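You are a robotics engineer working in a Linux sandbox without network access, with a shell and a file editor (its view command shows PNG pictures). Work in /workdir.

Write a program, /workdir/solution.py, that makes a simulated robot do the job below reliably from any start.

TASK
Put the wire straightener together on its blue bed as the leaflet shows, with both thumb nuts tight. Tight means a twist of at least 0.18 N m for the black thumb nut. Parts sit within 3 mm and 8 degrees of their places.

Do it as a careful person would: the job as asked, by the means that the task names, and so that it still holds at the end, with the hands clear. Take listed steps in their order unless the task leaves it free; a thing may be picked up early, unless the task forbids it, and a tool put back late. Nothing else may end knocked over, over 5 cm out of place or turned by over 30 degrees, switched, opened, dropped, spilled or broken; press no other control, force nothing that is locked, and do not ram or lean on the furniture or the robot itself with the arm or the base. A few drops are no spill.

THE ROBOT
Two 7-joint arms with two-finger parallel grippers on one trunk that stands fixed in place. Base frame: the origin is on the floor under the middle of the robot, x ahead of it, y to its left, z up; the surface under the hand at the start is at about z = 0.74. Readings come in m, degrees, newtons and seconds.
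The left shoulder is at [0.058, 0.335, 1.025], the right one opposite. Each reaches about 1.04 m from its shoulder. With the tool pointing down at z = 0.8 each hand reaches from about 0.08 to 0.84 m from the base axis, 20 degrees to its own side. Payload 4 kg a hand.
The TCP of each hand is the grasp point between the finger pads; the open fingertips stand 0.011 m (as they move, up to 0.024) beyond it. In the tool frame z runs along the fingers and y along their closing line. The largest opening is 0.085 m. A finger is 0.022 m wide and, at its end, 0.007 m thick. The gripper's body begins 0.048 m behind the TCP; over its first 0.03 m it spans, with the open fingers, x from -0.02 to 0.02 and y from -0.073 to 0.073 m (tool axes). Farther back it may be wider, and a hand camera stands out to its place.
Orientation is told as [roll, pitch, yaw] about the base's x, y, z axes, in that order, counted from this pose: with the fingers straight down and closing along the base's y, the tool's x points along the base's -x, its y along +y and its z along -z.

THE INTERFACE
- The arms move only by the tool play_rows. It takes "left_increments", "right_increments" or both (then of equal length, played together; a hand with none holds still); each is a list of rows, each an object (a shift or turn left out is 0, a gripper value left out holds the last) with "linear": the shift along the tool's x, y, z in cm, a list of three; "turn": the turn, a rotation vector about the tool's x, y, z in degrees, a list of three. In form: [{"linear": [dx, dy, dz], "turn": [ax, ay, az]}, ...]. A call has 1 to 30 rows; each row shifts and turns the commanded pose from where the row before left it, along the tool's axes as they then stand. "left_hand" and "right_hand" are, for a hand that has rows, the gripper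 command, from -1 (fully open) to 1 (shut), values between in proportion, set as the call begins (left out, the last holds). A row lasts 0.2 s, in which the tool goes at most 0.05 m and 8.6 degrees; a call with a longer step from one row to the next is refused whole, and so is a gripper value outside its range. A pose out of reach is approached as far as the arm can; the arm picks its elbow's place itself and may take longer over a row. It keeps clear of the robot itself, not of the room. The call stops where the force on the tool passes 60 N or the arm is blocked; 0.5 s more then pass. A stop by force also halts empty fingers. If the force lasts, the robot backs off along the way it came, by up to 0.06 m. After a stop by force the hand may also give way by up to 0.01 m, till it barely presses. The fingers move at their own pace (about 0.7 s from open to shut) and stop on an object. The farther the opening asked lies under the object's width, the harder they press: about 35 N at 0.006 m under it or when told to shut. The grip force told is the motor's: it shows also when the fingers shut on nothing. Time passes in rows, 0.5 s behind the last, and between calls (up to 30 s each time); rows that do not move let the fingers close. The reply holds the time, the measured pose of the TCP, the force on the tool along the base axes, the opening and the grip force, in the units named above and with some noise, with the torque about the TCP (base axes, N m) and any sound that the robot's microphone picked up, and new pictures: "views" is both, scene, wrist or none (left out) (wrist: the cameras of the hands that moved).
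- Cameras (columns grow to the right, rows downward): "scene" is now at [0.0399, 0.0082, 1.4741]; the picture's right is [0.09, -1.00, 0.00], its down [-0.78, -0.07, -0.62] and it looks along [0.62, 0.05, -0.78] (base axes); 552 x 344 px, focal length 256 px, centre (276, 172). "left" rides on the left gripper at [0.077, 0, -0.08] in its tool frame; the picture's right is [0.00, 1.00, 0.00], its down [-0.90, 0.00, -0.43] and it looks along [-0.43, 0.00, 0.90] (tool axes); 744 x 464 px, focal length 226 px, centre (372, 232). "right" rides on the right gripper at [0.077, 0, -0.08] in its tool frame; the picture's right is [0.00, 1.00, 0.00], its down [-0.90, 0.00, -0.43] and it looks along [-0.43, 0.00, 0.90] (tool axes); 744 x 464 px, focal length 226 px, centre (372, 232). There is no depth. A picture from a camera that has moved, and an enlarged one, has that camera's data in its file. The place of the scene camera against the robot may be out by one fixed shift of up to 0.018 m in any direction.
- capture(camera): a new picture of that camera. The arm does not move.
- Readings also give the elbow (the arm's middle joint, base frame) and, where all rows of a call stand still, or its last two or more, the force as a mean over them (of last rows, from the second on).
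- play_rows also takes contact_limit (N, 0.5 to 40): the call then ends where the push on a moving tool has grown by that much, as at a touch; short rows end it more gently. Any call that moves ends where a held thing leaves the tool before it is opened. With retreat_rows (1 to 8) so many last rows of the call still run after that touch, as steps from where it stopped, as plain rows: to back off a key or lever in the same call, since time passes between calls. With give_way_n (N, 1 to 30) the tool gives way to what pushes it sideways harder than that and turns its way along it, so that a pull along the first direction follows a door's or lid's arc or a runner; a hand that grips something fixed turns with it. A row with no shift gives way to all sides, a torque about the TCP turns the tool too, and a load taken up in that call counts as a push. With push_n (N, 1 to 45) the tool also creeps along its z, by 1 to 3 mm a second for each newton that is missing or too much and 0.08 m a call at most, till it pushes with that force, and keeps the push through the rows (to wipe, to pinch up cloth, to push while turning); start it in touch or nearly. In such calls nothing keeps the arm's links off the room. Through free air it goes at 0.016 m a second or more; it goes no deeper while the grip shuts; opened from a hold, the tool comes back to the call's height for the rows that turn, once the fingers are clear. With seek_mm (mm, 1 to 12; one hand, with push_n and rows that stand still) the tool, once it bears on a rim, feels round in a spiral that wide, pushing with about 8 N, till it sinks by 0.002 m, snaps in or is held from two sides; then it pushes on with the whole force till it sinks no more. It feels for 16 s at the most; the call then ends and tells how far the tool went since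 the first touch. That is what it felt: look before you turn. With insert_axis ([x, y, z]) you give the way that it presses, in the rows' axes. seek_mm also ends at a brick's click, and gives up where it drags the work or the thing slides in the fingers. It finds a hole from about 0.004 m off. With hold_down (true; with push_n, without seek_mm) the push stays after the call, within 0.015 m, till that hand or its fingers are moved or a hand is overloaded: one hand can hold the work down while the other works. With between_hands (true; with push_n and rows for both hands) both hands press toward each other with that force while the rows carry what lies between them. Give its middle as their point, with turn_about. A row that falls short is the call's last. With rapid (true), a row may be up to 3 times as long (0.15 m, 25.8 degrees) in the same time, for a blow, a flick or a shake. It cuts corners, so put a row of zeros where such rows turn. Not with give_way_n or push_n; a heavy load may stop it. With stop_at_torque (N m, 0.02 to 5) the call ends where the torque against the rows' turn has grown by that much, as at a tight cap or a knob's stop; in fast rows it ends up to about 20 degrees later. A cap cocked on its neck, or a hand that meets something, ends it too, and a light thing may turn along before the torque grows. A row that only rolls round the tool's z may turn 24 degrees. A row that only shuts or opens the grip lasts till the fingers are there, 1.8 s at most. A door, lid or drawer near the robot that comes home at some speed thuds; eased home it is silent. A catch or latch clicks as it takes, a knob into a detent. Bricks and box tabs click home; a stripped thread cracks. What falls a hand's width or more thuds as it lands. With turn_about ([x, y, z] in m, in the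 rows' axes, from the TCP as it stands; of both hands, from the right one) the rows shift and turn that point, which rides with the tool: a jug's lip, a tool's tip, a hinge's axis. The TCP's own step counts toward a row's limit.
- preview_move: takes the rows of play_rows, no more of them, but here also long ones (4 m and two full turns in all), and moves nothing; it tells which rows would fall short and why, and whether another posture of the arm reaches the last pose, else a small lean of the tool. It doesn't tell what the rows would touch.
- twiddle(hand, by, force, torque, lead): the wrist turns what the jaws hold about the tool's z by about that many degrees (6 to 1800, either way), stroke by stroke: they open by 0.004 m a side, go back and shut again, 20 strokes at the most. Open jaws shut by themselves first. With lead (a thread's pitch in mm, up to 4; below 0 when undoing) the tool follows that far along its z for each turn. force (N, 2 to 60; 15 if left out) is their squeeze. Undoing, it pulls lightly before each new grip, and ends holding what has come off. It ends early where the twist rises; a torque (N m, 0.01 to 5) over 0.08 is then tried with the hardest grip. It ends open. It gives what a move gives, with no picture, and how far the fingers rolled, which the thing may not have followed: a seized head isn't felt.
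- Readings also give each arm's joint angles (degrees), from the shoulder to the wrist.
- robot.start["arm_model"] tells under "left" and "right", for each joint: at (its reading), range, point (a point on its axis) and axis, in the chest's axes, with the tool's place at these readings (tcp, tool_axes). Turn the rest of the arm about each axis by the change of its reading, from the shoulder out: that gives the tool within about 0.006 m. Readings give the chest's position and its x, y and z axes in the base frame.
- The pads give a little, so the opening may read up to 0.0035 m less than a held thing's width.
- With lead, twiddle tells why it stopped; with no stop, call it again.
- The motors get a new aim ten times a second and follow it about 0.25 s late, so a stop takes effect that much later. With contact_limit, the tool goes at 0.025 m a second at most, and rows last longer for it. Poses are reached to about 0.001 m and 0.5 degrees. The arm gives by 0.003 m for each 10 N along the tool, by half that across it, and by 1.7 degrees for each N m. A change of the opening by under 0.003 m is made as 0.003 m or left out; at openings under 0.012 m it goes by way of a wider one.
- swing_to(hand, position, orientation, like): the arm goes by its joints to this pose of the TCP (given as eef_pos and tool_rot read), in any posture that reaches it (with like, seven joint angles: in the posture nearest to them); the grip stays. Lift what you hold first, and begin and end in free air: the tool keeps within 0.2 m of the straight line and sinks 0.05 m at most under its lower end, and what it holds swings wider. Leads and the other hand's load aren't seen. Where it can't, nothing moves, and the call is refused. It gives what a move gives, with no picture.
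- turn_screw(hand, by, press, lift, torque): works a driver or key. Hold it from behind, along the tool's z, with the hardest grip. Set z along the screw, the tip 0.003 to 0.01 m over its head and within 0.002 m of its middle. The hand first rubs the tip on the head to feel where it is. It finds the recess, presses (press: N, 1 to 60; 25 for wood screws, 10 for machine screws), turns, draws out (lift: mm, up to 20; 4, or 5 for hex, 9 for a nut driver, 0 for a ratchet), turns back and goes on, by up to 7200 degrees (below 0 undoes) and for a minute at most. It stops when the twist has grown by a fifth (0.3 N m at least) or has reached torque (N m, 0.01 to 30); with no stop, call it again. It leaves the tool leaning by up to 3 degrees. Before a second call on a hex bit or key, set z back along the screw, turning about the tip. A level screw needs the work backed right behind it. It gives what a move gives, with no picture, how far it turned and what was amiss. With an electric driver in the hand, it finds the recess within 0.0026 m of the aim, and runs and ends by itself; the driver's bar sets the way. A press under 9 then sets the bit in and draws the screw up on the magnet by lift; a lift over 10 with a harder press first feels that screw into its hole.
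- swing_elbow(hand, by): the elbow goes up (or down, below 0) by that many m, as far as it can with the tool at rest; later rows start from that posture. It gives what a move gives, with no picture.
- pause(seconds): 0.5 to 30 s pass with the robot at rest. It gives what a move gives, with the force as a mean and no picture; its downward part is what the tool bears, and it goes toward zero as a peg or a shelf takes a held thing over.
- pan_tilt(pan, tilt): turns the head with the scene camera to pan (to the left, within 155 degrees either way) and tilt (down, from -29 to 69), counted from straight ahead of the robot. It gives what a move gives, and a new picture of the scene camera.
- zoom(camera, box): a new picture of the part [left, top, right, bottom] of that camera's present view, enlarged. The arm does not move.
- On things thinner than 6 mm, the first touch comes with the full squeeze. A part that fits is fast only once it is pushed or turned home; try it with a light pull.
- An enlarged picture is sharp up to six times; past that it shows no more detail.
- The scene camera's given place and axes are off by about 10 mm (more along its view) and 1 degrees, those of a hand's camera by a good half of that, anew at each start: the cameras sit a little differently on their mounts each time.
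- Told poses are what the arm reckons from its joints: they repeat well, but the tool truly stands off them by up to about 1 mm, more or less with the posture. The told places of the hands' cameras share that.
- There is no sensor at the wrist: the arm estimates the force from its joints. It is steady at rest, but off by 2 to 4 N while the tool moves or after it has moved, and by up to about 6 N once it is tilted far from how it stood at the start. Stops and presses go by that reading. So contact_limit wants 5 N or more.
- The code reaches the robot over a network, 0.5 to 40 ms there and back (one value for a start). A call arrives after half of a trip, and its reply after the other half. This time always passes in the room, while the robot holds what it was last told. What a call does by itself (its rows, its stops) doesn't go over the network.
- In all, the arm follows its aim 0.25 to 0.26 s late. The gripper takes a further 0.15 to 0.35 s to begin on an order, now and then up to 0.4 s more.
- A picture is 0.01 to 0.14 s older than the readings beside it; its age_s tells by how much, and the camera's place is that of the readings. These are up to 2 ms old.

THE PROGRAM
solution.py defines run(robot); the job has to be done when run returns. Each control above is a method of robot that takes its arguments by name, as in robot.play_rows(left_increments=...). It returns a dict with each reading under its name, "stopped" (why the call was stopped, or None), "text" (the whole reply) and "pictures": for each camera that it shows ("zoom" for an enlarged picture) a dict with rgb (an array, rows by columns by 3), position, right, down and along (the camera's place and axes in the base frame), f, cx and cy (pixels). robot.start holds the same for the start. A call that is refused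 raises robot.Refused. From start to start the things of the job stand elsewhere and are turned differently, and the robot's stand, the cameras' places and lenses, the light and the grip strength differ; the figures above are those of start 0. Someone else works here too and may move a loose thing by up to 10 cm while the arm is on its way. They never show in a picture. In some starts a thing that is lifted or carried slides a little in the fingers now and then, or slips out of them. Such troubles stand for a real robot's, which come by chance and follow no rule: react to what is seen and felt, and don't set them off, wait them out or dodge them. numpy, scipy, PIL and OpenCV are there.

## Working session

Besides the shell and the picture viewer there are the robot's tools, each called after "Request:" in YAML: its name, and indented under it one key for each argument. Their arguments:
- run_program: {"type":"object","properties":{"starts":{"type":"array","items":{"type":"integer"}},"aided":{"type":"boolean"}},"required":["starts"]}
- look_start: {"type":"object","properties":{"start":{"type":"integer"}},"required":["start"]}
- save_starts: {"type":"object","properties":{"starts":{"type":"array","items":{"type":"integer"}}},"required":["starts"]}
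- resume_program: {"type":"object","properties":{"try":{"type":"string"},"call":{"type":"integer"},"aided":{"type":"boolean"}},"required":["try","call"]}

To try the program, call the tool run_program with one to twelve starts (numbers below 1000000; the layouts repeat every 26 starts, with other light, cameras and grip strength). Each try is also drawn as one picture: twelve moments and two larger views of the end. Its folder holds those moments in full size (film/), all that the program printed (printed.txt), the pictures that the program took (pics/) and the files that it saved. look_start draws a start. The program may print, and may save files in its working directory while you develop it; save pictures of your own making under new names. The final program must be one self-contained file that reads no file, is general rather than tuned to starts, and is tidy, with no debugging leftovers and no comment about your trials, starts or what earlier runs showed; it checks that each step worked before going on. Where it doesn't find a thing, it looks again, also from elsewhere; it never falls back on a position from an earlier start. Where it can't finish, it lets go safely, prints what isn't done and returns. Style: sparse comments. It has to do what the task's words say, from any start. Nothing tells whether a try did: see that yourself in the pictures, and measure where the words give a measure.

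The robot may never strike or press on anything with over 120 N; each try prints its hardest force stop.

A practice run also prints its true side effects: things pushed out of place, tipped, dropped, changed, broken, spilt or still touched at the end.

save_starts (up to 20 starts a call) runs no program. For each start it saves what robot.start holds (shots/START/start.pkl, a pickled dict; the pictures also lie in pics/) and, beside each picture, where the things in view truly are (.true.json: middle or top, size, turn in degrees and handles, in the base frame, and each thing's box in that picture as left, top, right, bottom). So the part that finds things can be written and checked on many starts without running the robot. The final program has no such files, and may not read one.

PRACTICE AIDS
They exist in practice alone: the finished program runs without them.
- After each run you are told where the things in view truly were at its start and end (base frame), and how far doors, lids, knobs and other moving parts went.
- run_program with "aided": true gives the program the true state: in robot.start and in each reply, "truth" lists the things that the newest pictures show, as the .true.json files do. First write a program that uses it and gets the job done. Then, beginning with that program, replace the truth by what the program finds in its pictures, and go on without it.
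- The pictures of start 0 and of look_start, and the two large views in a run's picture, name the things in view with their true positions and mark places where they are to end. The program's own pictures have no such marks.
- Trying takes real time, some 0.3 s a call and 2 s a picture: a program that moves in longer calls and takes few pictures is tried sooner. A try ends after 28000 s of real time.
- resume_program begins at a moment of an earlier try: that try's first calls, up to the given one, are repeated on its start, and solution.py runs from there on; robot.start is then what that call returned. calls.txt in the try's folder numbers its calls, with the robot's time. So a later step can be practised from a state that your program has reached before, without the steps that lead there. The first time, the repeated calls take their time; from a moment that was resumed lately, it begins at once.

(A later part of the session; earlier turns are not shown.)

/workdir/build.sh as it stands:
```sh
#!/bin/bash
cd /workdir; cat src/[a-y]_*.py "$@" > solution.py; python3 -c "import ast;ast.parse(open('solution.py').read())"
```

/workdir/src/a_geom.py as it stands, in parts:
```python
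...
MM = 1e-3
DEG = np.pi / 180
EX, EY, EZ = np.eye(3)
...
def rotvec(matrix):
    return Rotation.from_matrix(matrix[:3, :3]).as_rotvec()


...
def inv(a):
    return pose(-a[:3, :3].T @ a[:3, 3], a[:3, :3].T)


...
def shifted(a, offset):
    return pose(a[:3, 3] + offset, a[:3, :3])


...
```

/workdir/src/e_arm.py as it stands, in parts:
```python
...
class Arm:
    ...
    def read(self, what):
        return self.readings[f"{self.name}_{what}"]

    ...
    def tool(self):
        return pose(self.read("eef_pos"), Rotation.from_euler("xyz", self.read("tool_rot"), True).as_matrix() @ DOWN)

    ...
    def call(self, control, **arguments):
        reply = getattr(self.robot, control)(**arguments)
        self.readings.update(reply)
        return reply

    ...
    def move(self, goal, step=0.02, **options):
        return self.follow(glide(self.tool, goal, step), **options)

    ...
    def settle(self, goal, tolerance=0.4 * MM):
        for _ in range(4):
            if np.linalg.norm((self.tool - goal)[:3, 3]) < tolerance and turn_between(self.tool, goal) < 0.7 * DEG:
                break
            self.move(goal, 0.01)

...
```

```bash
cd /workdir; cat src/i_job.py; cat dev/e8.py dev/off.py dev/data.py
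```

```text
# ---------------------------------------------------------------- the job

# Each seat on the bed, in the leaflet's order, and how far above it the part first meets its pin or walls (mm).
Step = collections.namedtuple("Step", "kind place entry")
STEPS = [
    *(Step("block", (-22.7, y, 0), 5) for y in (-25, 25)),
    Step("bar", (-45.4, 0, 0), 10),
    *(Step("spacer", (x, y, 0), 26) for x, y in PINS),
    *(Step("roller", (x, y, 10), 16) for x, y in PINS),
    *(Step("roller", (-16.5, y, 10), 16) for y in (-25, 25)),
    *(Step("guide", (0, y, 0), 9) for y in (-110, 110)),
    Step("plate", (0, 0, POST_TOP), 16),
    *(Step("nut", (x, y, 37.5), 5) for x, y in POSTS),
]
PLATE_TOP, THREAD_PITCH, TIGHTENING = POST_TOP + 6, 1.0, 0.3


class Job(Scout):
    def __init__(self, robot):
        super().__init__(robot)
        self.todo = list(STEPS)
        self.slack_nuts = list(POSTS)

    def seat(self, step):
        return self.bed.at @ pose(np.array(step.place) * MM)

    def choose(self, step):
        """The loose part for a seat: one that has fallen on the bed, or else the one on the seat's side."""
        for attempt in range(3):
            parts = sorted((thing for thing in self.loose if thing.kind == step.kind), key=lambda thing: thing.centre[1])
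            if parts:
                strays = [thing for thing in parts if self.bed.shape.distance(apply(inv(self.bed.at), thing.hull)).min() < MM]
                rank = sum(other.kind == step.kind and self.seat(other)[1, 3] < self.seat(step)[1, 3] for other in self.todo)
                return (strays + [parts[min(rank, len(parts) - 1)]])[0]
            if attempt == 1:
                self.loose = []
            if attempt < 2:
                self.search(self.bed.centre)
        raise Trouble(f"no {step.kind} is to be found")

    def read_hole(self, guide):
        """Looks at a guide's drilled face, to tell which end is its top."""
        def wish(tools, rays):
            return afresh(shots, guide.centre)(tools, rays) - 6 * np.abs(rays @ guide.at[:3, 1])

        shots = []
        while abs(guide.certainty) < 0.2 and len(shots) < 2 and (arm := self.face(guide.centre, 0.18, wish)):
            shots.append(arm.snap(around(guide.centre, 0.04)))
            if not self.refit(guide, shots[-1]):
                return self.search(guide.centre)
        guide.certainty = max(guide.certainty, 0.2)

    def take(self, thing, hold):
        """Picks a part up; gives its pose in the tool frame, or None where things were not as thought."""
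        arm, way, grip = hold.arm, approach(hold.tool), inv(thing.at) @ hold.tool
        self.go(arm, shifted(hold.tool, -0.05 * way))
        arm.grip(hold.width + 26)
        if not self.refit(thing, arm.snap(around(thing.centre, thing.shape.radius + 0.015))):
            return self.search(thing.centre)
        if thing.kind == "guide" and thing.certainty < 0.2:
            return self.read_hole(thing)
        tools = thing.at @ symmetries(thing.kind) @ grip
        tool = tools[turn_between(tools, hold.tool).argmin()]
        (gap,), _ = room_for(tool[None], hold.width, self.terrain(thing), 0.5)
        log("  shift", (tool - hold.tool)[:3, 3] / MM, turn_between(tool, hold.tool) / DEG, "gap", gap)
        if not gap or turn_between(tool, hold.tool) > 8 * DEG or arm.strain(tool[None])[0] == np.inf:
            return None

        arm.grip(hold.width + 2 * gap)
        fingers = apply(tool, gripper_skin(hold.width)[0])
        above = shifted(tool, -way * np.clip(thing.hull[:, 2].max() - fingers[:, 2].min() + 3 * MM, 5 * MM, 0.04))
        if not arm.move(above, 0.01, contact_limit=10):
            arm.settle(above, 0.3 * gap * MM)
            if not arm.move(tool, 0.004, contact_limit=10):
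                arm.settle(tool, 0.6 * MM)
        miss = (inv(arm.tool) @ tool)[:3, 3]
        if np.linalg.norm(miss) < 2.5 * MM:
            arm.grip(0)
            log("  shut", miss / MM, arm.opening, hold.width, arm.read("contact_force"))
            if -3.5 < arm.opening - hold.width < 2.5:
                self.loose.remove(thing)
                return shifted(inv(grip), miss * (1, 0, 1))
            arm.grip(hold.width + 2 * gap)
        log("  MISSED", miss / MM, arm.readings["stopped"])
        arm.move(shifted(tool, -0.05 * way))
        self.loose.remove(thing)
        return self.search(thing.centre)

    def carry(self, hold, thing, held, at):
        """Brings a held part to a pose; tells whether it's still in the fingers."""
        load = apply(held, np.vstack([thing.shape.hull, thing.shape.points]))
        self.go(hold.arm, at @ inv(held), load)
        return self.holding(hold)

    @staticmethod
    def holding(hold):
        return hold.arm.opening > max(hold.width - 4, 3) and hold.arm.opening < hold.width + 4

    def in_hand(self, thing, shot, held):
        """Measures how a part sits between the fingers; gives None if it can't be made out."""
        axes, expected = shot.tool[:3, :3], shot.tool @ held
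        thing.at = expected
        score = refine(thing, [shot], (1.5, 0.5, 1.2, 2, 3, 2), self.things, axes=axes)
        if score < 0.45 or np.linalg.norm(thing.centre - apply(expected, thing.shape.middle)) > 2 * MM:
            pinch, tries = apply(shot.tool, EZ * (finger_tip(shot.arm.opening) - 4) * MM), [(score + 0.03, thing.at)]
            for sink, swing in itertools.product((0, 2, 4, 7, 10), (0, -8, 8, -18, 18, -30, 30)):
                thing.at = shifted(about(expected, pinch, rot(axes[:, 1] * swing * DEG)), -EZ * sink * MM)
                tries.append((refine(thing, [shot], (1.5, 0.5, 3, 2, 8, 2), self.things, axes=axes), thing.at))
            log("  SLID?", score, best_of(tries)[0])
            score, thing.at = best_of(tries)
        log("  in hand", round(score, 2), (thing.centre - apply(expected, thing.shape.middle)) @ axes / MM, rotvec(thing.at @ inv(expected)) @ axes / DEG)
        return inv(shot.tool) @ thing.at if score > 0.25 else None

    def track_bed(self, shot, others=()):
        """Corrects the bed's pose from a close picture; tells whether the bed is there."""
        bed, others = Thing("bed", self.bed.at), [*self.fitted, *others]
        EdgeMap(shot, bed.centre, 0.8 * MM, 4 * MM).slide(bed, others)
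        score = refine(bed, [shot], (2, 2, 1.2, 0.15, 0.15, 0.6), others)
        log("  bed", round(score, 2), (bed.at - self.bed.at)[:3, 3] / MM, rotvec(bed.at) / DEG)
        if score > 0.25:
            self.move_bed(bed.at)
        return score > 0.25

    def let_go(self, hold):
        arm = hold.arm
        arm.grip(hold.width + 2 * hold.gap)
        arm.move(shifted(arm.tool, -0.045 * approach(arm.tool)), 0.012)

    def set_down(self, hold, thing, held, at):
        """Puts a held part down on the board or the table, and looks how it came to lie."""
        arm = hold.arm
        if self.carry(hold, thing, held, shifted(at, 0.012 * EZ)):
            measured = self.in_hand(thing, arm.snap(around(at[:3, 3], thing.shape.radius + 0.02)), held)
            held = held if measured is None else measured
            arm.move(shifted(at @ inv(held), -0.5 * MM * EZ), 0.002, contact_limit=6)
            log("  down", (arm.tool @ held - at)[:3, 3] / MM, arm.readings["stopped"] and arm.readings["stopped"][:30])
            thing.at, thing.tumbled = at, False
            self.let_go(hold)
            self.loose.append(thing)
            if abs(at[2, :3]).max() > 0.99 and self.refit(thing, arm.snap(around(thing.centre, thing.shape.radius + 0.02))):
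                return
            self.loose = [other for other in self.loose if other is not thing]
        self.search(arm.tool[:3, 3])

    def insert(self, step, move, thing, held):
        """Lets a held part down onto its seat; tells whether it was let go there."""
        hold, arm, twist = move.put, move.put.arm, inv(self.seat(step)) @ move.at
        original = thing.at

        def raised(height):
            return shifted(self.seat(step) @ twist, EZ * height * MM)

        for attempt in range(5):
            if not self.carry(hold, thing, held, raised(step.entry + 7)):
                break
            shot = arm.snap(around(self.seat(step)[:3, 3] + EZ * step.entry * MM, thing.shape.radius + 0.03))
            measured = self.in_hand(thing, shot, held)
            if not self.track_bed(shot, [thing]):
                self.find_bed(arm)
                continue
            if measured is None:
                continue
            held = measured
            goal = raised(0) @ inv(held)
            (gap,), _ = room_for(goal[None], hold.width, self.terrain(), -0.5)
            if not gap or arm.strain(goal[None])[0] == np.inf:
                log("  NO ROOM", gap)
                break
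            hold = hold._replace(gap=gap)
            arm.settle(shifted(goal, EZ * (step.entry + 2.5) * MM))
            arm.move(shifted(goal, -EZ * (3 if step.kind == "nut" else 0.7) * MM), 0.003, contact_limit=8)
            short = (arm.tool - goal)[2, 3] / MM
            log("  short", (arm.tool - goal)[:3, 3] / MM, arm.read("contact_force"), "gap", gap, arm.readings["stopped"] and arm.readings["stopped"][:30])
            if not self.holding(hold):
                break
            if short < max(2.5, step.entry - 8):
                if step.kind == "block":
                    arm.move(shifted(arm.tool, self.bed.at[:3, 0] * 0.8 * MM))
                self.let_go(hold)
                return True
            log("  BLOCKED")
        if self.holding(hold):
            self.set_down(hold, thing, held, resting(thing.kind, original[:3, :3], self.free_spots(thing.kind)[0]))
        else:
            log("  LOST")
            self.search(arm.tool[:3, 3])
        return False

    def seated(self, step, arm):
        """Looks whether a part sits on its seat, from up to three sides, and if so takes note of it."""
        shots = []
        while arm and len(shots) < 3:
            thing = Thing(step.kind, self.seat(step))
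            shots.append(arm.snap(around(thing.centre, thing.shape.radius + 0.03)))
            self.track_bed(shots[-1], [thing])
            thing.at = self.seat(step)
            score = refine(thing, shots[-1:], (1, 1, 1.5 if step.kind == "nut" else 0.3, 1, 1, 2), self.things, (1.2, 0.7, 0.4))
            off = (inv(self.seat(step)) @ thing.at)[:3, 3] / MM
            log("  seated", round(score, 2), off, rotvec(inv(self.seat(step)) @ thing.at) / DEG)
            if score > 0.35 and np.linalg.norm(off[:2]) < 1.6:
                self.fitted.append(thing)
                return True
            arm = self.face(thing.centre, 0.18, afresh(shots, thing.centre))
        return False

    def fit(self, step):
        for _ in range(14):
            thing = self.choose(step)
            move = plan(self.arms, thing, self.seat(step), self.terrain(thing), self.free_spots(step.kind))
            log(step.kind, step.place, "t", self.arms[0].readings["time"], "at", thing.centre / MM // 1, move.pick.arm.name, "cost", move.cost, move.final, "lean", angle(move.pick.tool[:3, 2], -EZ) // DEG, angle(move.put.tool[:3, 2], -EZ) // DEG)
            if move.cost == np.inf:
                self.loose.remove(thing)
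                self.study(thing.centre, thing.shape.radius)
                continue
            held = self.take(thing, move.pick)
            if held is None:
                continue
            if not move.final:
                self.set_down(move.put, thing, held, move.at)
            elif self.insert(step, move, thing, held):
                if self.seated(step, move.put.arm):
                    return self.todo.remove(step)
                self.search(self.seat(step)[:3, 3])
        raise Trouble(f"a {step.kind} could not be fitted")

    def tighten(self, post):
        """Screws a nut down its stud till the twist rises."""
        def nut():
            return next(thing for thing in self.fitted[::-1] if np.linalg.norm(thing.centre[:2] - stud()[:2]) < 0.005)

        def stud():
            return apply(self.bed.at, np.array([*post, PLATE_TOP]) * MM)

        def tools():
            height = nut().at[2, 3] + (5 + finger_tip(26)) * MM
            return np.array([pose((*stud()[:2], height), aimed(-EZ, spin * DEG)) for spin in range(0, 360, 10)])

        costs = np.array([arm.strain(tools()) + (arm.posture(tools())[2] / (90 * DEG)) ** 2 for arm in self.arms])
        side, spin = np.unravel_index(costs.argmin(), costs.shape)
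        arm = self.arms[side]
        log("tighten", arm.name, costs.min())
        self.go(arm, shifted(tools()[spin], 0.025 * EZ))
        arm.grip(40)
        self.track_bed(arm.snap(around(stud(), 0.07)))
        arm.move(tools()[spin], 0.004, contact_limit=10)
        arm.settle(tools()[spin])
        for _ in range(5):
            reply = arm.call("twiddle", hand=arm.name, by=1800, lead=THREAD_PITCH, torque=TIGHTENING)
            log("  twiddle", reply["stopped"], reply["fingers rolled"], reply["strokes"], (arm.tool - tools()[spin])[:3, 3] / MM, arm.read("contact_force"), arm.roll / DEG, reply.get("sound"))
            if reply["stopped"]:
                break
        arm.move(shifted(arm.tool, 0.04 * EZ))
        self.slack_nuts.remove(post)

    def assemble(self):
        self.survey()
        log("survey", self.arms[0].readings["time"], {kind: self.missing(kind) for kind in COUNTS if self.missing(kind)})
        for step in STEPS:
            self.fit(step)
            if step.kind == "nut":
                self.tighten(step.place[:2])


def run(robot):
    job = Job(robot)
    try:
        job.assemble()
    except Trouble as trouble:
        print("Not done:", trouble)
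    for arm in job.arms:
        job.park(arm)
from data import *
import time
only=tuple(map(int,sys.argv[1:])) or None
P=pickle.load(open('/tmp/poses.pk','rb'))
for n,lg,truth,bed in scenes(only):
    J=Job(types.SimpleNamespace(start=pickle.load(open(f'/workdir/shots/{n}/start.pkl','rb'))))
    J.bed=bed; J.map_table([e['shot'] for e in lg if e['tag']=='wide'])
    for k,t in enumerate(truth):
        if t['name'] not in KIND: continue
        kind=KIND[t['name']]
        if kind=='plate':
            th=Thing(kind,pose(np.array(t['centre'])-EZ*.003)); J.ground=Terrain(J.ground,[Thing("support", th.at @ pose((0, y, 0))) for y in (-0.055, 0.055)]).layers[0]
        elif (n,k) in P:
            th=Thing(kind,P[n,k]); th.at=shifted(th.at,np.array(t['centre'])-th.centre+EZ*(J.board.at[2,3]-.758)); levelled(th)
            if kind=='guide' and t['tilt']==0 and th.at[2,2]<0: th=twin(th)
        else: continue
        J.loose.append(th)
    print('start',n,bed.at[:2,3].round(3))
    for step in STEPS:
        parts=[t for t in J.loose if t.kind==step.kind]
        if parts:
            th=J.choose(step); s=''; t0=time.time(); tilt=angle(th.at[:3,2],EZ)//DEG; c=th.centre[:2].round(2)
            for _ in range(5):
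                m=plan(J.arms,th,J.seat(step),J.terrain(th),J.free_spots(step.kind))
                s+=f" | {m.pick.arm.name[0]} c{m.cost:.1f} {angle(m.pick.tool[:3,2],-EZ)/DEG:.0f}>{angle(m.put.tool[:3,2],-EZ)/DEG:.0f} g{m.pick.gap},{m.put.gap}"
                if m.final or m.cost==np.inf: break
                th.at=m.at
            if m.cost>1.5 or '|' in s[3:] or len(sys.argv)==2: print('  ',step.kind,c,tilt,s,round(time.time()-t0,1))
            J.loose.remove(th)
        J.fitted.append(Thing(step.kind,J.seat(step))); J.todo.remove(step)
"""offline access to the program's code and to logged shots"""
import pickle,glob,sys,os,types,numpy as np
src=''.join(open(f).read() for f in sorted(glob.glob('/workdir/src/[a-y]_*.py')))
open('/tmp/sol_%d.py'%os.getpid(),'w').write(src)
exec(compile(src,'/tmp/sol_%d.py'%os.getpid(),'exec'))
def fake_arm(m):
    return types.SimpleNamespace(name=m['hand'],mount=m['mount'],bracket=m['bracket'],opening=85)
def shot_of(e,arm):
    arm.opening=e['opening']; T=e['told']
    return Shot(dict(rgb=e['rgb'],right=T[:3,0],down=T[:3,1],along=T[:3,2],position=T[:3,3],f=e['f'],cx=e['principal'][0]+.5,cy=e['principal'][1]+.5),arm)
def load_log(f,arms=None):
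    log=pickle.load(open(f,'rb'))
    arms=arms or {e['hand']:fake_arm(e) for e in log if e['tag']=='mount'}
    for e in log:
        if 'rgb' in e: e['shot']=shot_of(e,arms[e['hand']])
    return log,arms
def draw(shot,things,others=(),color=(0,255,0),img=None):
    img=shot.rgb.copy() if img is None else img
    for t in things:
        for u,v in shot.outline(t,others)[1]: cv2.circle(img,(int(round(u*4)),int(round(v*4))),4,color,-1,cv2.LINE_AA,2)
    return img
def sheet(ims,out='/tmp/m.png',cols=4,size=(372,232)):
    W=np.zeros((size[1]*((len(ims)+cols-1)//cols),size[0]*cols,3),np.uint8)
    for k,im in enumerate(ims):
        lab=None
        if isinstance(im,tuple): im,lab=im
        im=cv2.resize(im,size,interpolation=cv2.INTER_AREA)
        if im.ndim==2: im=np.dstack([im]*3)
        if lab: cv2.putText(im,lab,(3,12),0,0.42,(255,255,0),1,cv2.LINE_AA)
        W[k//cols*size[1]:][:size[1],k%cols*size[0]:][:,:size[0]]=im
    cv2.imwrite(out,W[...,::-1])
from off import *
RUNS=sorted(glob.glob('/workdir/runs/01[123]_start*/log.pk'))
KIND={'slide block':'block','white wire guide':'guide','brass spacer':'spacer','grooved roller':'roller','red setting bar':'bar','yellow keeper plate':'plate','black thumb nut':'nut'}
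def scenes(only=None):
    for f in RUNS:
        n=int(f.split('start')[1].split('/')[0])
        if only is not None and n not in only: continue
        log,arms=load_log(f); truth=log[-1]['things']
        bed=Thing('bed',[e['bed'] for e in log if e['tag']=='mount'][-1])
        yield n,log,truth,bed
```

```bash
cd /workdir; ./build.sh; cut -c1-170 runs/013_start1/log.txt | head -150
```

```text
cal right 6 [705.91, 60.79, 775.23]
cal left 6 [704.7, 59.7, 775.12]
  spot [556.0, -109.0, 765.0] guide 0.7 0.37
  spot [702.0, -137.0, 765.0] bar 0.88 0.0
  spot [609.0, 93.0, 765.0] block 0.74 0.66
  spot [678.0, 229.0, 765.0] roller 0.6 0.0
  spot [627.0, 324.0, 765.0] block 0.74 0.63
  spot [798.0, 222.0, 765.0] roller 0.67 0.0
  spot [714.0, 310.0, 765.0] roller 0.65 0.0
  spot [659.0, 465.0, 765.0] roller 0.63 0.0
  spot [741.0, 380.0, 765.0] roller 0.67 0.0
  spot [731.0, 450.0, 765.0] spacer 0.7 0.0
  spot [770.0, 451.0, 765.0] spacer 0.69 0.0
  spot [630.0, -293.0, 765.0] guide 0.67 0.35
  spot [672.0, -275.0, 765.0] nut 0.72 0.34
  spot [736.0, -234.0, 765.0] nut 0.73 0.39
  spot [514.0, -218.0, 747.0] None 0.0 None
  spot [410.0, -219.0, 747.0] roller 0.05 0.0
  spot [386.0, -165.0, 747.0] None 0.0 None
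  spot [361.0, -126.0, 747.0] None 0.0 None
  spot [697.0, 692.0, 747.0] roller 0.28 0.0
  spot [647.0, 733.0, 747.0] block 0.33 0.03
  spot [768.0, -163.0, 765.0] plate 0.66 0.0
  spot [767.0, -185.0, 765.0] None 0.0 None
  spot [804.0, -294.0, 765.0] plate 0.38 0.0
  spot [694.0, -447.0, 747.0] block 0.28 -0.0
  spot [840.0, -205.0, 765.0] None 0.0 None
  spot [840.0, -248.0, 765.0] plate 0.57 0.0
  spot [768.0, -249.0, 765.0] roller 0.04 0.0
  spot [746.0, -493.0, 747.0] block 0.15 -0.0
  spot [613.0, -455.0, 747.0] block 0.16 -0.0
  spot [857.0, -18.0, 765.0] spacer 0.74 0.0
  spot [539.0, -45.0, 747.0] block 0.05 -0.01
  spot [540.0, -54.0, 747.0] block 0.03 0.0
survey 185.5 {'plate': -1}
block (-22.7, -25, 0) t 185.5 at [609.0, 93.0, 770.0] left cost 0.82 True lean 0.0 0.0
refit block 0.83 1.39
  shift [-0.31, 0.47, -0.03] 0.05 gap 6.0
  shut [-0.28, -0.39, 0.21] 20.1 20 [0.8, 0.4, 1.4]
  in hand 0.84 [1.02, -0.6, -0.38] [0.1, 0.79, 0.45]
  bed 0.89 [0.18, -0.18, -0.05] [-0.03, -0.11, 0.1]
  short [0.42, 0.07, 4.49] [-1.8, 1.3, 0.5] gap 6.0 stopped in row 3 (left hand): 
  BLOCKED
  in hand 0.88 [0.27, 0.0, -0.34] [0.11, -0.05, -0.12]
  bed 0.89 [-0.35, 0.32, 0.19] [-0.02, -0.09, 0.1]
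  short [-0.64, 0.52, -0.06] [0.0, 2.1, 1.9] gap 6.0 None
  bed 0.91 [0.18, -0.09, -0.49] [-0.02, -0.02, 0.09]
  seated 0.87 [0.33, -0.28, 0.09] [-0.32, -0.81, 0.58]
block (-22.7, 25, 0) t 231.4 at [628.0, 324.0, 770.0] left cost 0.82 True lean 0.0 0.0
refit block 0.77 1.13
  shift [0.49, 0.63, 0.01] 0.29 gap 6.0
  shut [0.16, 0.02, -0.04] 20.1 20 [0.9, 1.3, 0.2]
  in hand 0.86 [0.05, -0.59, -0.36] [0.19, 1.08, 0.15]
  bed 0.86 [0.11, -0.0, 0.68] [-0.1, -0.09, 0.09]
  short [-0.05, -0.84, 4.41] [-1.8, 0.9, 5.2] gap 6.0 None
  BLOCKED
  go left None [0.15, 0.76, -4.29] [30.4, 64.1, 28.6, 45.3, -26.7, 76.4, -9.9]
  in hand 0.86 [0.31, 0.03, -0.51] [-0.34, -0.17, 0.46]
  bed 0.87 [-0.14, 0.01, -0.35] [-0.08, -0.09, 0.1]
  short [0.76, 0.34, 0.66] [0.2, 1.8, -1.7] gap 6.0 None
  bed 0.89 [-0.18, -0.12, 0.03] [-0.07, -0.01, 0.08]
  seated 0.87 [0.58, -0.45, 0.26] [-0.13, -0.91, 0.24]
bar (-45.4, 0, 0) t 258.0 at [699.0, -132.0, 770.0] right cost 0.64 True lean 9.0 9.0
refit bar 0.8 0.0
  shift [1.0, 1.83, 0.0] 0.13 gap 6.0
  shut [-0.43, 0.04, 0.03] 6.8 7 [-2.9, -1.1, 1.4]
  in hand 0.82 [-0.69, 1.0, -0.87] [-0.34, 0.89, 0.17]
  bed 0.79 [1.58, 1.0, -0.18] [-0.02, 0.08, 0.01]
  short [0.15, -0.31, 0.89] [-2.6, -1.8, 2.4] gap 6.0 None
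  bed 0.81 [-0.28, 0.04, 0.09] [0.01, 0.11, -0.04]
  seated 0.72 [0.33, 0.53, 0.03] [0.47, -0.23, 0.33]
spacer (17, -50, 0) t 285.2 at [859.0, -19.0, 762.0] right cost 3.94 True lean 30.0 29.0
refit spacer 0.76 0.0
  shift [-0.28, -0.13, 0.02] 0.01 gap 6.0
  shut [0.55, -0.2, -0.02] 14.9 16 [-1.0, -1.8, 0.1]
  go right None [-152.9, -77.66, -0.93] [31.4, 77.7, 5.0, 14.0, 3.0, 117.1, -163.7]
  SLID? 0.0 0.03
  in hand 0.03 [0.0, 0.0, 0.0] [0.0, 0.0, 0.0]
  bed 0.0 [0.25, -5.41, 0.0] [0.01, 0.11, -0.04]
  go right None [-151.37, -78.19, -1.01] [31.5, 78.5, 8.5, 12.1, -0.3, 118.1, -162.9]
  SLID? 0.0 0.03
  in hand 0.03 [0.0, 0.0, 0.0] [0.0, 0.0, 0.0]
  bed 0.0 [0.23, -5.43, 0.0] [0.21, -0.17, 0.1]
  go right None [-150.53, -76.43, 0.09] [31.8, 78.1, 7.9, 12.7, 0.8, 117.5, -162.6]
  SLID? 0.0 0.03
  in hand 0.03 [0.0, 0.0, 0.0] [0.0, 0.0, 0.0]
  bed 0.0 [0.31, -5.43, 0.0] [0.17, -0.27, 0.13]
  go right None [-150.28, -78.06, -0.64] [31.7, 78.6, 9.3, 11.8, -0.5, 118.2, -162.3]
  SLID? 0.0 0.03
  in hand 0.03 [0.0, 0.0, 0.0] [0.0, 0.0, 0.0]
  bed 0.0 [0.31, -5.4, 0.0] [0.14, -0.27, 0.1]
  go right None [-150.78, -76.88, -1.21] [31.6, 78.9, 7.7, 11.3, 0.9, 118.5, -162.7]
  SLID? 0.0 0.03
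  in hand 0.03 [0.0, 0.0, 0.0] [0.0, 0.0, 0.0]
  bed 0.0 [0.31, -5.41, 0.0] [0.12, -0.19, 0.1]
  go right stopped in row 18 (right hand): the held thing left the tool; the commanded pose is now the measured one [-9.9, -16.61, -117.29] [24.6, 58.8, -12.9, 37.9, 10.9
  LOST
  spot [568.0, -68.0, 765.0] spacer 0.74 0.0
spacer (17, -50, 0) t 412.1 at [568.0, -68.0, 765.0] left cost inf True lean 0.0 91.0
  study [568.0, -67.0, 765.0] spacer 0.75 spacer 0.74 90.01
spacer (17, -50, 0) t 431.1 at [568.0, -68.0, 765.0] left cost inf True lean 0.0 91.0
  study [569.0, -68.0, 765.0] spacer 0.69 spacer 0.69 90.01
spacer (17, -50, 0) t 453.4 at [568.0, -68.0, 765.0] left cost inf True lean 0.0 91.0
  study [568.0, -68.0, 765.0] spacer 0.69 spacer 0.69 90.0
spacer (17, -50, 0) t 474.6 at [568.0, -68.0, 765.0] left cost inf True lean 0.0 91.0
  study [569.0, -67.0, 765.0] spacer 0.74 spacer 0.76 90.0
spacer (17, -50, 0) t 496.0 at [569.0, -67.0, 765.0] left cost inf True lean 0.0 91.0
  study [569.0, -69.0, 765.0] spacer 0.59 spacer 0.65 90.57
spacer (17, -50, 0) t 516.8 at [569.0, -68.0, 766.0] left cost inf True lean 0.0 91.0
  study [569.0, -67.0, 765.0] spacer 0.76 spacer 0.75 90.01
spacer (17, -50, 0) t 538.2 at [568.0, -68.0, 765.0] left cost inf True lean 0.0 91.0
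  study [569.0, -68.0, 765.0] spacer 0.75 spacer 0.74 90.0
spacer (17, -50, 0) t 559.9 at [569.0, -68.0, 765.0] left cost inf True lean 0.0 91.0
  study [569.0, -68.0, 765.0] spacer 0.67 spacer 0.73 90.0
spacer (17, -50, 0) t 581.2 at [568.0, -67.0, 765.0] left cost inf True lean 0.0 91.0
  study [569.0, -68.0, 765.0] spacer 0.73 spacer 0.74 90.0
spacer (17, -50, 0) t 602.6 at [569.0, -68.0, 765.0] left cost inf True lean 0.0 91.0
  study [569.0, -68.0, 765.0] spacer 0.66 spacer 0.71 89.99
spacer (17, -50, 0) t 623.3 at [568.0, -67.0, 765.0] left cost inf True lean 0.0 91.0
  study [568.0, -68.0, 765.0] spacer 0.75 spacer 0.73 90.0
spacer (17, -50, 0) t 646.0 at [569.0, -68.0, 765.0] left cost inf True lean 0.0 91.0
  study [569.0, -67.0, 765.0] spacer 0.74 spacer 0.75 90.01
spacer (17, -50, 0) t 668.3 at [568.0, -67.0, 765.0] left cost inf True lean 0.0 91.0
  study [568.0, -67.0, 765.0] spacer 0.6 spacer 0.73 91.3
```

View /workdir/start0/pics/000_scene.png

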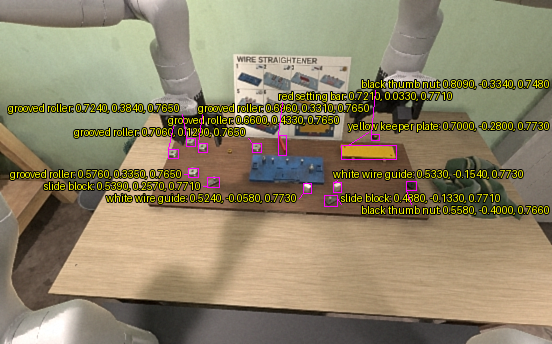

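```bash
cd /workdir; grep -n "contact_limit\": 8\|contact_limit=8\|'contact_limit': 8" runs/013_start1/calls.txt | cut -c1-200 | head; sed -n 1,5p runs/013_start1/calls.txt | cut -c1-200; wc -l runs/013_start*/calls.txt; grep -B3 -A1 "BLOCKED" runs/013_start7/log.txt | cut -c1-150 | head -70
```

```text
1 4.1 s play_rows
2 5.9 s play_rows
3 5.9 s capture
4 11.1 s play_rows
5 11.1 s zoom
  239 runs/013_start1/calls.txt
  966 runs/013_start7/calls.txt
 1205 total
  in hand 0.85 [0.09, 0.44, -0.46] [0.03, 0.61, -0.65]
  bed 0.86 [-0.7, -0.19, 0.43] [-0.02, -0.26, 0.13]
  short [-0.25, -0.4, 3.89] [-1.0, 0.7, 3.1] gap 6.0 stopped in row 3 (left hand): 
  BLOCKED
  in hand 0.84 [0.14, -0.02, -0.29] [0.2, -0.25, -0.32]
  bed 0.87 [-0.14, 0.03, -0.61] [0.03, -0.25, 0.1]
  short [-0.19, -0.56, 4.7] [0.0, -0.3, 2.2] gap 6.0 stopped in row 3 (left hand): 
  BLOCKED
  in hand 0.83 [-0.17, 0.05, 0.2] [-0.58, 0.0, 0.67]
--
  in hand 0.86 [0.88, -0.04, -1.74] [-0.49, -0.88, -0.0]
  bed 0.85 [-0.91, -0.81, 1.26] [-0.03, -0.05, 0.04]
  short [-23.57, 4.56, 30.57] [0.2, -0.3, -0.9] gap 3.5 None
  BLOCKED
  in hand 0.87 [0.45, 0.01, -0.62] [-0.29, -0.12, -0.0]
--
  in hand 0.88 [-0.12, 0.37, -0.48] [-0.32, -1.24, -0.01]
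  bed 0.89 [0.03, -0.05, 0.59] [-0.14, -0.12, 0.1]
  short [-0.44, -0.12, 24.46] [-1.0, -0.7, 1.4] gap 6.0 stopped in row 4 (left hand): 
  BLOCKED
  in hand 0.88 [0.19, 0.09, -0.25] [-0.33, 0.06, -0.01]
  bed 0.89 [-0.3, -0.32, -0.07] [-0.12, -0.15, 0.1]
  short [-0.1, 0.15, 24.26] [0.0, -0.1, 1.3] gap 3.5 stopped in row 4 (left hand): 
  BLOCKED
  in hand 0.87 [-0.13, -0.02, 0.16] [0.1, -0.13, 0.0]
  bed 0.9 [0.11, -0.02, 0.37] [-0.11, -0.12, 0.09]
  short [-0.56, 0.16, 24.74] [-0.4, 0.3, 0.7] gap 3.5 stopped in row 4 (left hand): 
  BLOCKED
  in hand 0.88 [0.02, 0.01, -0.03] [-0.05, -0.03, 0.0]
  bed 0.87 [0.03, -0.23, -0.33] [-0.12, -0.13, 0.1]
  short [-0.26, 0.05, 25.4] [-1.6, 0.6, 0.7] gap 6.0 stopped in row 4 (left hand): 
  BLOCKED
  in hand 0.88 [0.05, 0.0, -0.06] [0.03, 0.08, 0.0]
  bed 0.89 [0.19, 0.68, -0.02] [-0.13, -0.14, 0.14]
  short [0.77, -0.27, 26.59] [-1.1, 0.8, 2.0] gap 6.0 stopped in row 5 (left hand): 
  BLOCKED
  in hand 0.85 [0.08, -0.06, -0.04] [-0.22, 0.46, -0.0]
--
  in hand 0.88 [1.07, -0.05, -2.6] [-0.28, -0.1, -0.0]
  bed 0.82 [-0.44, 0.12, 1.06] [0.11, -0.04, 0.13]
  short [-21.42, 3.42, 19.51] [-2.1, 0.8, 0.3] gap 2.3 None
  BLOCKED
  in hand 0.83 [0.14, -0.03, -0.17] [0.11, 0.12, 0.0]
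--
  in hand 0.85 [-0.23, 0.36, -0.03] [-0.32, -0.53, 0.01]
  bed 0.83 [0.98, -0.03, 0.18] [-0.1, -0.25, 0.04]
  short [0.49, -0.05, 14.16] [-0.2, -0.6, 2.2] gap 6.0 stopped in row 5 (left hand): 
  BLOCKED
  in hand 0.85 [-0.03, 0.01, 0.0] [-0.07, -0.17, 0.01]
  bed 0.83 [-0.1, 0.24, -0.49] [-0.15, -0.36, 0.04]
  short [-0.82, 0.45, 13.07] [-1.9, -0.8, -0.2] gap 6.0 stopped in row 5 (left hand): 
  BLOCKED
  in hand 0.84 [0.02, 0.01, -0.02] [-0.11, -0.26, 0.0]
--
  in hand 0.82 [0.11, 0.41, -1.3] [-0.56, -0.23, -0.0]
  bed 0.73 [0.05, 0.74, -0.03] [0.03, -0.14, -0.07]
  short [-15.06, -5.99, 16.62] [-0.7, 1.6, 1.4] gap 2.3 stopped in row 10 (left hand):
  BLOCKED
  go left None [-14.76, -5.49, -0.98] [54.5, 80.8, 96.8, 51.0, -87.4, 100.4, -175.2]
```

```bash
cd /workdir; grep -n -E "^(spacer|roller|block|bar)|short|LOST|SLID" runs/013_start7/log.txt | cut -c1-140 | head -70; ls runs/013_start7; cat runs/013_start7/printed.txt | head -20
```

```text
34:block (-22.7, -25, 0) t 241.6 at [593.0, 142.0, 769.0] left cost 0.89 True lean 0.0 0.0
40:  short [-0.25, -0.4, 3.89] [-1.0, 0.7, 3.1] gap 6.0 stopped in row 3 (left hand): 
44:  short [-0.19, -0.56, 4.7] [0.0, -0.3, 2.2] gap 6.0 stopped in row 3 (left hand): 
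48:  short [-0.93, -0.49, -0.25] [-2.0, 1.6, 2.0] gap 6.0 None
51:block (-22.7, 25, 0) t 295.7 at [579.0, 226.0, 770.0] left cost 0.85 True lean 0.0 0.0
57:  short [-0.36, -0.17, -0.43] [0.4, -1.2, 1.7] gap 6.0 None
60:bar (-45.4, 0, 0) t 315.9 at [735.0, -210.0, 769.0] right cost 0.81 True lean 0.0 0.0
66:  short [0.26, -0.03, -0.6] [2.2, 1.1, -0.9] gap 6.0 None
69:spacer (17, -50, 0) t 349.1 at [780.0, 57.0, 762.0] left cost 2.31 True lean 20.0 20.0
74:  SLID? 0.0 0.03
78:  SLID? 0.0 0.03
82:  SLID? 0.0 0.03
86:  SLID? 0.0 0.03
90:  SLID? 0.0 0.03
93:  SLID? 0.8 0.83
97:spacer (17, -50, 0) t 484.2 at [433.0, -1.0, 744.0] right cost 0.97 True lean 0.0 0.0
103:  short [-0.12, 0.04, -0.43] [0.2, 0.7, 3.3] gap 6.0 None
106:spacer (17, 0, 0) t 515.6 at [814.0, 341.0, 762.0] left cost 1.85 True lean 10.0 10.0
117:spacer (17, 0, 0) t 548.0 at [432.0, 0.0, 744.0] right cost 0.71 True lean 0.0 0.0
124:  short [-23.57, 4.56, 30.57] [0.2, -0.3, -0.9] gap 3.5 None
128:  short [0.28, -0.62, -0.22] [-2.0, 0.5, 2.0] gap 6.0 None
131:spacer (17, 50, 0) t 593.7 at [620.0, 346.0, 762.0] left cost 0.81 True lean 0.0 0.0
141:spacer (17, 50, 0) t 621.8 at [432.0, -1.0, 744.0] left cost 0.83 True lean 0.0 0.0
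151:spacer (17, 50, 0) t 650.9 at [433.0, -1.0, 744.0] left cost 0.84 True lean 0.0 0.0
160:spacer (17, 50, 0) t 675.7 at [433.0, -2.0, 744.0] left cost 1.11 True lean 0.0 0.0
166:  short [-0.44, -0.12, 24.46] [-1.0, -0.7, 1.4] gap 6.0 stopped in row 4 (left hand): 
170:  short [-0.1, 0.15, 24.26] [0.0, -0.1, 1.3] gap 3.5 stopped in row 4 (left hand): 
174:  short [-0.56, 0.16, 24.74] [-0.4, 0.3, 0.7] gap 3.5 stopped in row 4 (left hand): 
178:  short [-0.26, 0.05, 25.4] [-1.6, 0.6, 0.7] gap 6.0 stopped in row 4 (left hand): 
182:  short [0.77, -0.27, 26.59] [-1.1, 0.8, 2.0] gap 6.0 stopped in row 5 (left hand): 
187:spacer (17, 50, 0) t 724.4 at [432.0, -1.0, 744.0] left cost 1.0 True lean 0.0 0.0
197:spacer (17, 50, 0) t 751.9 at [433.0, 0.0, 744.0] left cost 0.84 True lean 0.0 0.0
207:spacer (17, 50, 0) t 775.0 at [432.0, 0.0, 744.0] left cost 0.87 True lean 0.0 0.0
217:spacer (17, 50, 0) t 796.6 at [432.0, 0.0, 744.0] left cost 0.86 True lean 0.0 0.0
227:spacer (17, 50, 0) t 820.5 at [432.0, -1.0, 744.0] left cost 0.94 True lean 0.0 0.0
237:spacer (17, 50, 0) t 844.4 at [432.0, -1.0, 744.0] right cost 0.84 True lean 0.0 0.0
246:spacer (17, 50, 0) t 875.6 at [551.0, 1.0, 762.0] left cost 0.81 True lean 0.0 0.0
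252:  short [-0.44, 0.1, -0.26] [-0.6, -0.2, 0.9] gap 2.3 None
255:roller (17, -50, 10) t 906.5 at [764.0, -119.0, 764.0] right cost 0.9 True lean 10.0 9.0
261:  short [0.47, 0.39, 0.97] [-1.9, 1.9, 2.6] gap 6.0 None
264:roller (17, 0, 10) t 941.6 at [668.0, 306.0, 764.0] left cost 0.7 True lean 0.0 0.0
269:  LOST
271:roller (17, 0, 10) t 965.9 at [803.0, 294.0, 764.0] left cost 0.9 True lean 10.0 9.0
282:roller (17, 0, 10) t 999.2 at [656.0, 260.0, 764.0] left cost 0.86 True lean 0.0 0.0
287:  LOST
289:roller (17, 0, 10) t 1024.2 at [657.0, 262.0, 764.0] left cost 0.85 True lean 0.0 0.0
299:roller (17, 0, 10) t 1054.5 at [424.0, 0.0, 746.0] right cost 0.23 True lean 0.0 0.0
303:  SLID? 0.84 0.87
310:roller (17, 0, 10) t 1087.7 at [422.0, 1.0, 746.0] right cost 0.24 True lean 0.0 0.0
315:  SLID? 0.85 0.88
318:  short [-21.42, 3.42, 19.51] [-2.1, 0.8, 0.3] gap 2.3 None
322:  short [0.03, -0.22, 0.27] [-1.8, -1.2, 1.4] gap 2.3 None
325:roller (17, 50, 10) t 1134.1 at [668.0, 370.0, 764.0] left cost 0.2 True lean 0.0 0.0
331:  short [0.49, -0.05, 14.16] [-0.2, -0.6, 2.2] gap 6.0 stopped in row 5 (left hand): 
335:  short [-0.82, 0.45, 13.07] [-1.9, -0.8, -0.2] gap 6.0 stopped in row 5 (left hand): 
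339:  short [-0.41, 0.47, -0.24] [-3.1, 0.5, 1.2] gap 6.0 None
342:roller (-16.5, -25, 10) t 1173.6 at [424.0, -88.0, 746.0] right cost 0.24 True lean 0.0 0.0
346:  SLID? 0.81 0.84
353:roller (-16.5, -25, 10) t 1208.5 at [422.0, -2.0, 746.0] right cost 0.23 True lean 0.0 0.0
357:  SLID? 0.85 0.88
364:roller (-16.5, -25, 10) t 1237.0 at [423.0, -1.0, 746.0] right cost 0.22 True lean 0.0 0.0
374:roller (-16.5, -25, 10) t 1264.7 at [423.0, -1.0, 746.0] right cost 0.21 True lean 0.0 0.0
378:  SLID? 0.83 0.86
385:roller (-16.5, -25, 10) t 1298.2 at [445.0, -4.0, 746.0] right cost 0.2 True lean 0.0 0.0
389:  SLID? 0.86 0.89
392:  short [0.11, 0.34, -0.26] [-1.7, -0.3, 0.1] gap 6.0 None
395:roller (-16.5, 25, 10) t 1334.5 at [766.0, 369.0, 764.0] left cost 2.91 True lean 0.0 0.0
405:roller (-16.5, 25, 10) t 1366.5 at [424.0, -1.0, 746.0] left cost 2.73 True lean 0.0 0.0
415:roller (-16.5, 25, 10) t 1399.0 at [424.0, 0.0, 746.0] left cost 2.72 True lean 0.0 0.0
422:  short [-15.06, -5.99, 16.62] [-0.7, 1.6, 1.4] gap 2.3 stopped in row 10 (left hand):
calls.txt
film
film.png
log.txt
pics
printed.txt
solution.py
Not done: a roller could not be fitted
```

```bash
cd /workdir; awk '$2>=675 && $2<=700' runs/013_start7/calls.txt; sed -n 160,168p runs/013_start7/log.txt | cut -c1-300; sed -n 195,206p runs/013_start7/log.txt | cut -c1-200
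```

```text
317 675.7 s play_rows
318 675.7 s capture
319 675.9 s zoom
320 680.5 s play_rows
321 681.9 s play_rows
322 681.9 s zoom
323 683.2 s play_rows
324 685.2 s play_rows
325 686.4 s play_rows
326 687.5 s play_rows
327 691.6 s play_rows
328 691.6 s zoom
329 692.5 s play_rows
330 693.2 s play_rows
331 694.7 s play_rows
332 695.7 s play_rows
333 695.7 s zoom
334 696.6 s play_rows
335 697.3 s play_rows
336 698.0 s play_rows
337 698.8 s play_rows
spacer (17, 50, 0) t 675.7 at [433.0, -2.0, 744.0] left cost 1.11 True lean 0.0 0.0
refit spacer 0.78 0.0
  shift [-0.31, -0.11, 0.02] 0.03 gap 6.0
  shut [0.07, 0.1, -0.08] 14.8 16 [-0.1, -0.3, 1.1]
  in hand 0.88 [-0.12, 0.37, -0.48] [-0.32, -1.24, -0.01]
  bed 0.89 [0.03, -0.05, 0.59] [-0.14, -0.12, 0.1]
  short [-0.44, -0.12, 24.46] [-1.0, -0.7, 1.4] gap 6.0 stopped in row 4 (left hand): 
  BLOCKED
  in hand 0.88 [0.19, 0.09, -0.25] [-0.33, 0.06, -0.01]
  down [0.21, 0.27, 0.46] None
refit spacer 0.82 0.0
spacer (17, 50, 0) t 751.9 at [433.0, 0.0, 744.0] left cost 0.84 True lean 0.0 0.0
refit spacer 0.82 0.0
  shift [0.42, -0.05, 0.01] 0.03 gap 6.0
  shut [0.22, -0.24, 0.26] 15.9 16 [-0.2, 0.0, 2.0]
  in hand 0.82 [-1.43, 0.34, 0.27] [-0.75, 0.39, 0.01]
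  bed 0.81 [0.4, -0.36, 0.24] [0.06, -0.22, 0.07]
  NO ROOM 3.5
  in hand 0.81 [0.44, -0.04, -0.71] [0.42, -0.01, -0.01]
  down [0.03, -0.31, 0.8] None
refit spacer 0.8 0.0
```

```bash
cd /workdir; cat > dev/t_seek.py <<'EOF'


def run(robot):
    import pickle
    print(list(robot.start))
    R = dict(robot.start)
    arm = Arm.__new__(Arm); arm.robot, arm.name, arm.readings = robot, "left", R
    top = arm.tool
    def rep(tag):
        print(tag, np.round((arm.tool - top)[:3, 3] / MM, 2), np.round(rotvec(arm.tool @ inv(top)) / DEG, 2), arm.read("contact_force"), round(R["time"], 1), R["stopped"], arm.opening, R.get("sound"))
    for off in ((0, 0, 0), (1.2, 0, 0), (0, -1.2, 0), (-1.5, 1.0, 0)):
        for mode in ("limit20", "seek", "push"):
            start = shifted(top, np.array(off) * MM)
            arm.settle(start); rep(f"== {off} {mode}")
            if mode == "limit20":
                arm.move(shifted(start, -12 * MM * EZ), 0.002, contact_limit=20); rep("  l20")
            elif mode == "seek":
                arm.move(shifted(start, -12 * MM * EZ), 0.003, contact_limit=8); rep("  l8")
                if R["stopped"]:
                    arm.call("play_rows", left_increments=[{}] * 3, push_n=10, seek_mm=2, insert_axis=list(-arm.tool[2, :3])); rep("  seek"); print(R["text"][:420])
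            else:
                arm.move(shifted(start, -12 * MM * EZ), 0.003, contact_limit=8, give_way_n=2); rep("  gw")
            up = arm.tool; up[2, 3] = top[2, 3]
            arm.move(up, 0.005); rep("  up")
EOF
./build.sh dev/t_seek.py
```

```text
(no output)
```

Request:
resume_program:
  try: "013_start7"
  call: 330
  aided: true

```text
start 7: the program ran to its end; ended at 767 s after 64 calls; force stops 0; side effects: ws spacer1 is still touched; picture: runs/014_start7/film.png
truly, at the start (base frame, m): slide block middle [0.593, 0.141, 0.771], turned -31.0 degrees; white wire guide middle [0.567, -0.057, 0.773], turned 165.0 degrees; slide block middle [0.579, 0.225, 0.771], turned -90.0 degrees; white wire guide middle [0.521, -0.243, 0.773], turned 74.0 degrees; brass spacer middle [0.779, 0.056, 0.763], turned -161.0 degrees; brass spacer middle [0.62, 0.345, 0.763], turned -26.0 degrees; brass spacer middle [0.814, 0.34, 0.763], turned 40.0 degrees; grooved roller middle [0.763, -0.12, 0.765], turned -51.0 degrees; grooved roller middle [0.668, 0.369, 0.765], turned -66.0 degrees; grooved roller middle [0.668, 0.305, 0.765], turned -84.0 degrees; grooved roller middle [0.803, 0.293, 0.765], turned 129.0 degrees; grooved roller middle [0.766, 0.368, 0.765], turned 134.0 degrees; red setting bar middle [0.735, -0.21, 0.771], turned -5.0 degrees; yellow keeper plate middle [0.75, -0.33, 0.773], turned -90.0 degrees; black thumb nut middle [0.678, -0.375, 0.766], turned 37.0 degrees; black thumb nut middle [0.662, -0.449, 0.766], turned 44.0 degrees
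truly, at the end (base frame, m): slide block middle [0.632, -0.065, 0.788], turned -90.0 degrees; white wire guide middle [0.567, -0.057, 0.773], turned 165.0 degrees; slide block middle [0.632, -0.015, 0.788], turned -90.0 degrees; white wire guide middle [0.521, -0.243, 0.773], turned 74.0 degrees; brass spacer middle [0.672, -0.09, 0.78], turned 7.0 degrees; brass spacer middle [0.672, 0.011, 0.809], turned 68.0 degrees; grooved roller middle [0.763, -0.12, 0.765], turned -51.0 degrees; grooved roller middle [0.668, 0.369, 0.765], turned -66.0 degrees; grooved roller middle [0.668, 0.305, 0.765], turned -84.0 degrees; grooved roller middle [0.803, 0.293, 0.765], turned 129.0 degrees; grooved roller middle [0.766, 0.368, 0.765], turned 134.0 degrees; red setting bar middle [0.609, -0.04, 0.788], turned -90.0 degrees; yellow keeper plate middle [0.75, -0.33, 0.773], turned -90.0 degrees; black thumb nut middle [0.678, -0.375, 0.766], turned 37.0 degrees; black thumb nut middle [0.662, -0.449, 0.766], turned 44.0 degrees; blue straightener bed middle [0.655, -0.04, 0.788], turned -90.0 degrees
.3   0.01] [-1.4, 1.2, 0.5] 727.9 None 14.8 None
== (0, -1.2, 0) limit20 [-0.4 -0.7  0.9] [-0.1  -0.3  -0.09] [-1.2, -0.8, 1.3] 731.3 None 14.8 None
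  l20 [ -0.6  -0.1 -11.8] [-0.2  0.2 -0. ] [-0.1, 0.3, -0.5] 733.2 None 14.8 None
  up [-0.6 -1.6 -0.7] [ 0.   0.2 -0. ] [-1.4, 0.2, 1.9] 734.3 None 14.8 None
== (0, -1.2, 0) seek [-0.5 -1.6  0.2] [-0.1  0.1 -0. ] [-1.3, 0.4, 0.6] 737.4 None 14.8 None
  l8 [ 1.  -2.1 -2.7] [-0.2 -0.1  0. ] [-1.2, -0.2, -0.1] 739.1 stopped in row 5 (left hand): the force on the tool changed by as much as was asked; the commanded pose now lies on the row's line, as far along as the tool got 14.8 None
  seek [ -0.3   0.8 -28.8] [-0.6  0.1 -0.1] [-1.8, 0.2, 2.4] 745.4 stopped in row 3 (left hand): it sank and bears again, or is held from two sides; the commanded pose is now the measured one 14.8 None
time: 745.4
left_eef_pos: [0.6725, 0.0156, 0.7998]
left_tool_rot: [-0.3, 1.9, 89.8]
left_contact_force: [-1.8, 0.2, 2.4]
left_mean force: [-1.23, -0.13, 6.46]
left_wrist_torque: [-0.08, -0.22, 0.16]
left_gripper_width: 0.0148
left_grasp_force: 24.8
left_joint angles: [16.2, 69.3, -36.5, 40.9, 33.5, 75.5, 50.8]
left_elbow: [0.4391, 0.2271, 1.177]
right_eef_pos: [0.3917, -0.499, 0.9981]
right_tool_rot: [-0.3, -0.5, -79
  up [-0.6 -0.1  0.6] [-0.6  0.1 -0.2] [-0.1, 1.1, 1.4] 747.3 None 14.8 None
== (0, -1.2, 0) push [ 0.6 -1.3  0.7] [-0.1  0.1 -0.2] [-0.7, 0.4, 1.1] 750.2 None 14.8 None
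  gw [ 0.6 -1.7 -2.7] [-0.1 -0.2  0.3] [-0.3, 1.7, 1.3] 751.8 stopped in row 5 (left hand): the force on the tool changed by as much as was asked; the commanded pose now lies on the row's line, as far along as the tool got 14.8 None
  up [ 0.7 -1.6 -0.2] [-0.1  -0.3   0.31] [-0.9, 1.2, 0.8] 752.5 None 14.8 None
== (-1.5, 1.0, 0) limit20 [-0.8  0.1 -0.8] [-0.1   0.3  -0.21] [-0.8, 0.2, 1.2] 755.4 None 14.8 None
  l20 [ -1.3   0.7 -11.4] [0.1 0.1 0.3] [1.2, -2.4, 2.1] 757.2 None 14.8 None
  up [-1.9  1.4 -0.2] [0.3 0.2 0.3] [-0.1, 0.1, -0.1] 758.5 None 14.8 None
== (-1.5, 1.0, 0) seek [-1.4  0.9 -0.1] [ 0.2  0.2 -0.2] [0.2, 0.4, 2.1] 761.6 None 14.8 None
  l8 [ -1.3   0.7 -12.5] [-0.2  0.1  0.3] [-0.5, -0.7, 0.3] 762.9 None 14.8 None
  up [-1.3  1.   0.3] [-0.2  0.1  0.3] [-1.8, 0.3, 0.6] 764.1 None 14.8 None
== (-1.5, 1.0, 0) push [-1.3  1.   0.3] [-0.2  0.1  0.3] [-1.8, 0.3, 0.6] 764.1 None 14.8 None
  gw [ -1.1   0.5 -12.2] [ 0.2  0.1 -0.2] [0.2, -3.0, 2.0] 765.6 None 14.8 None
  up [-1.   1.3  0.2] [ 0.3  0.1 -0.1] [-0.3, 0.8, 0.0] 766.9 None 14.8 None
```

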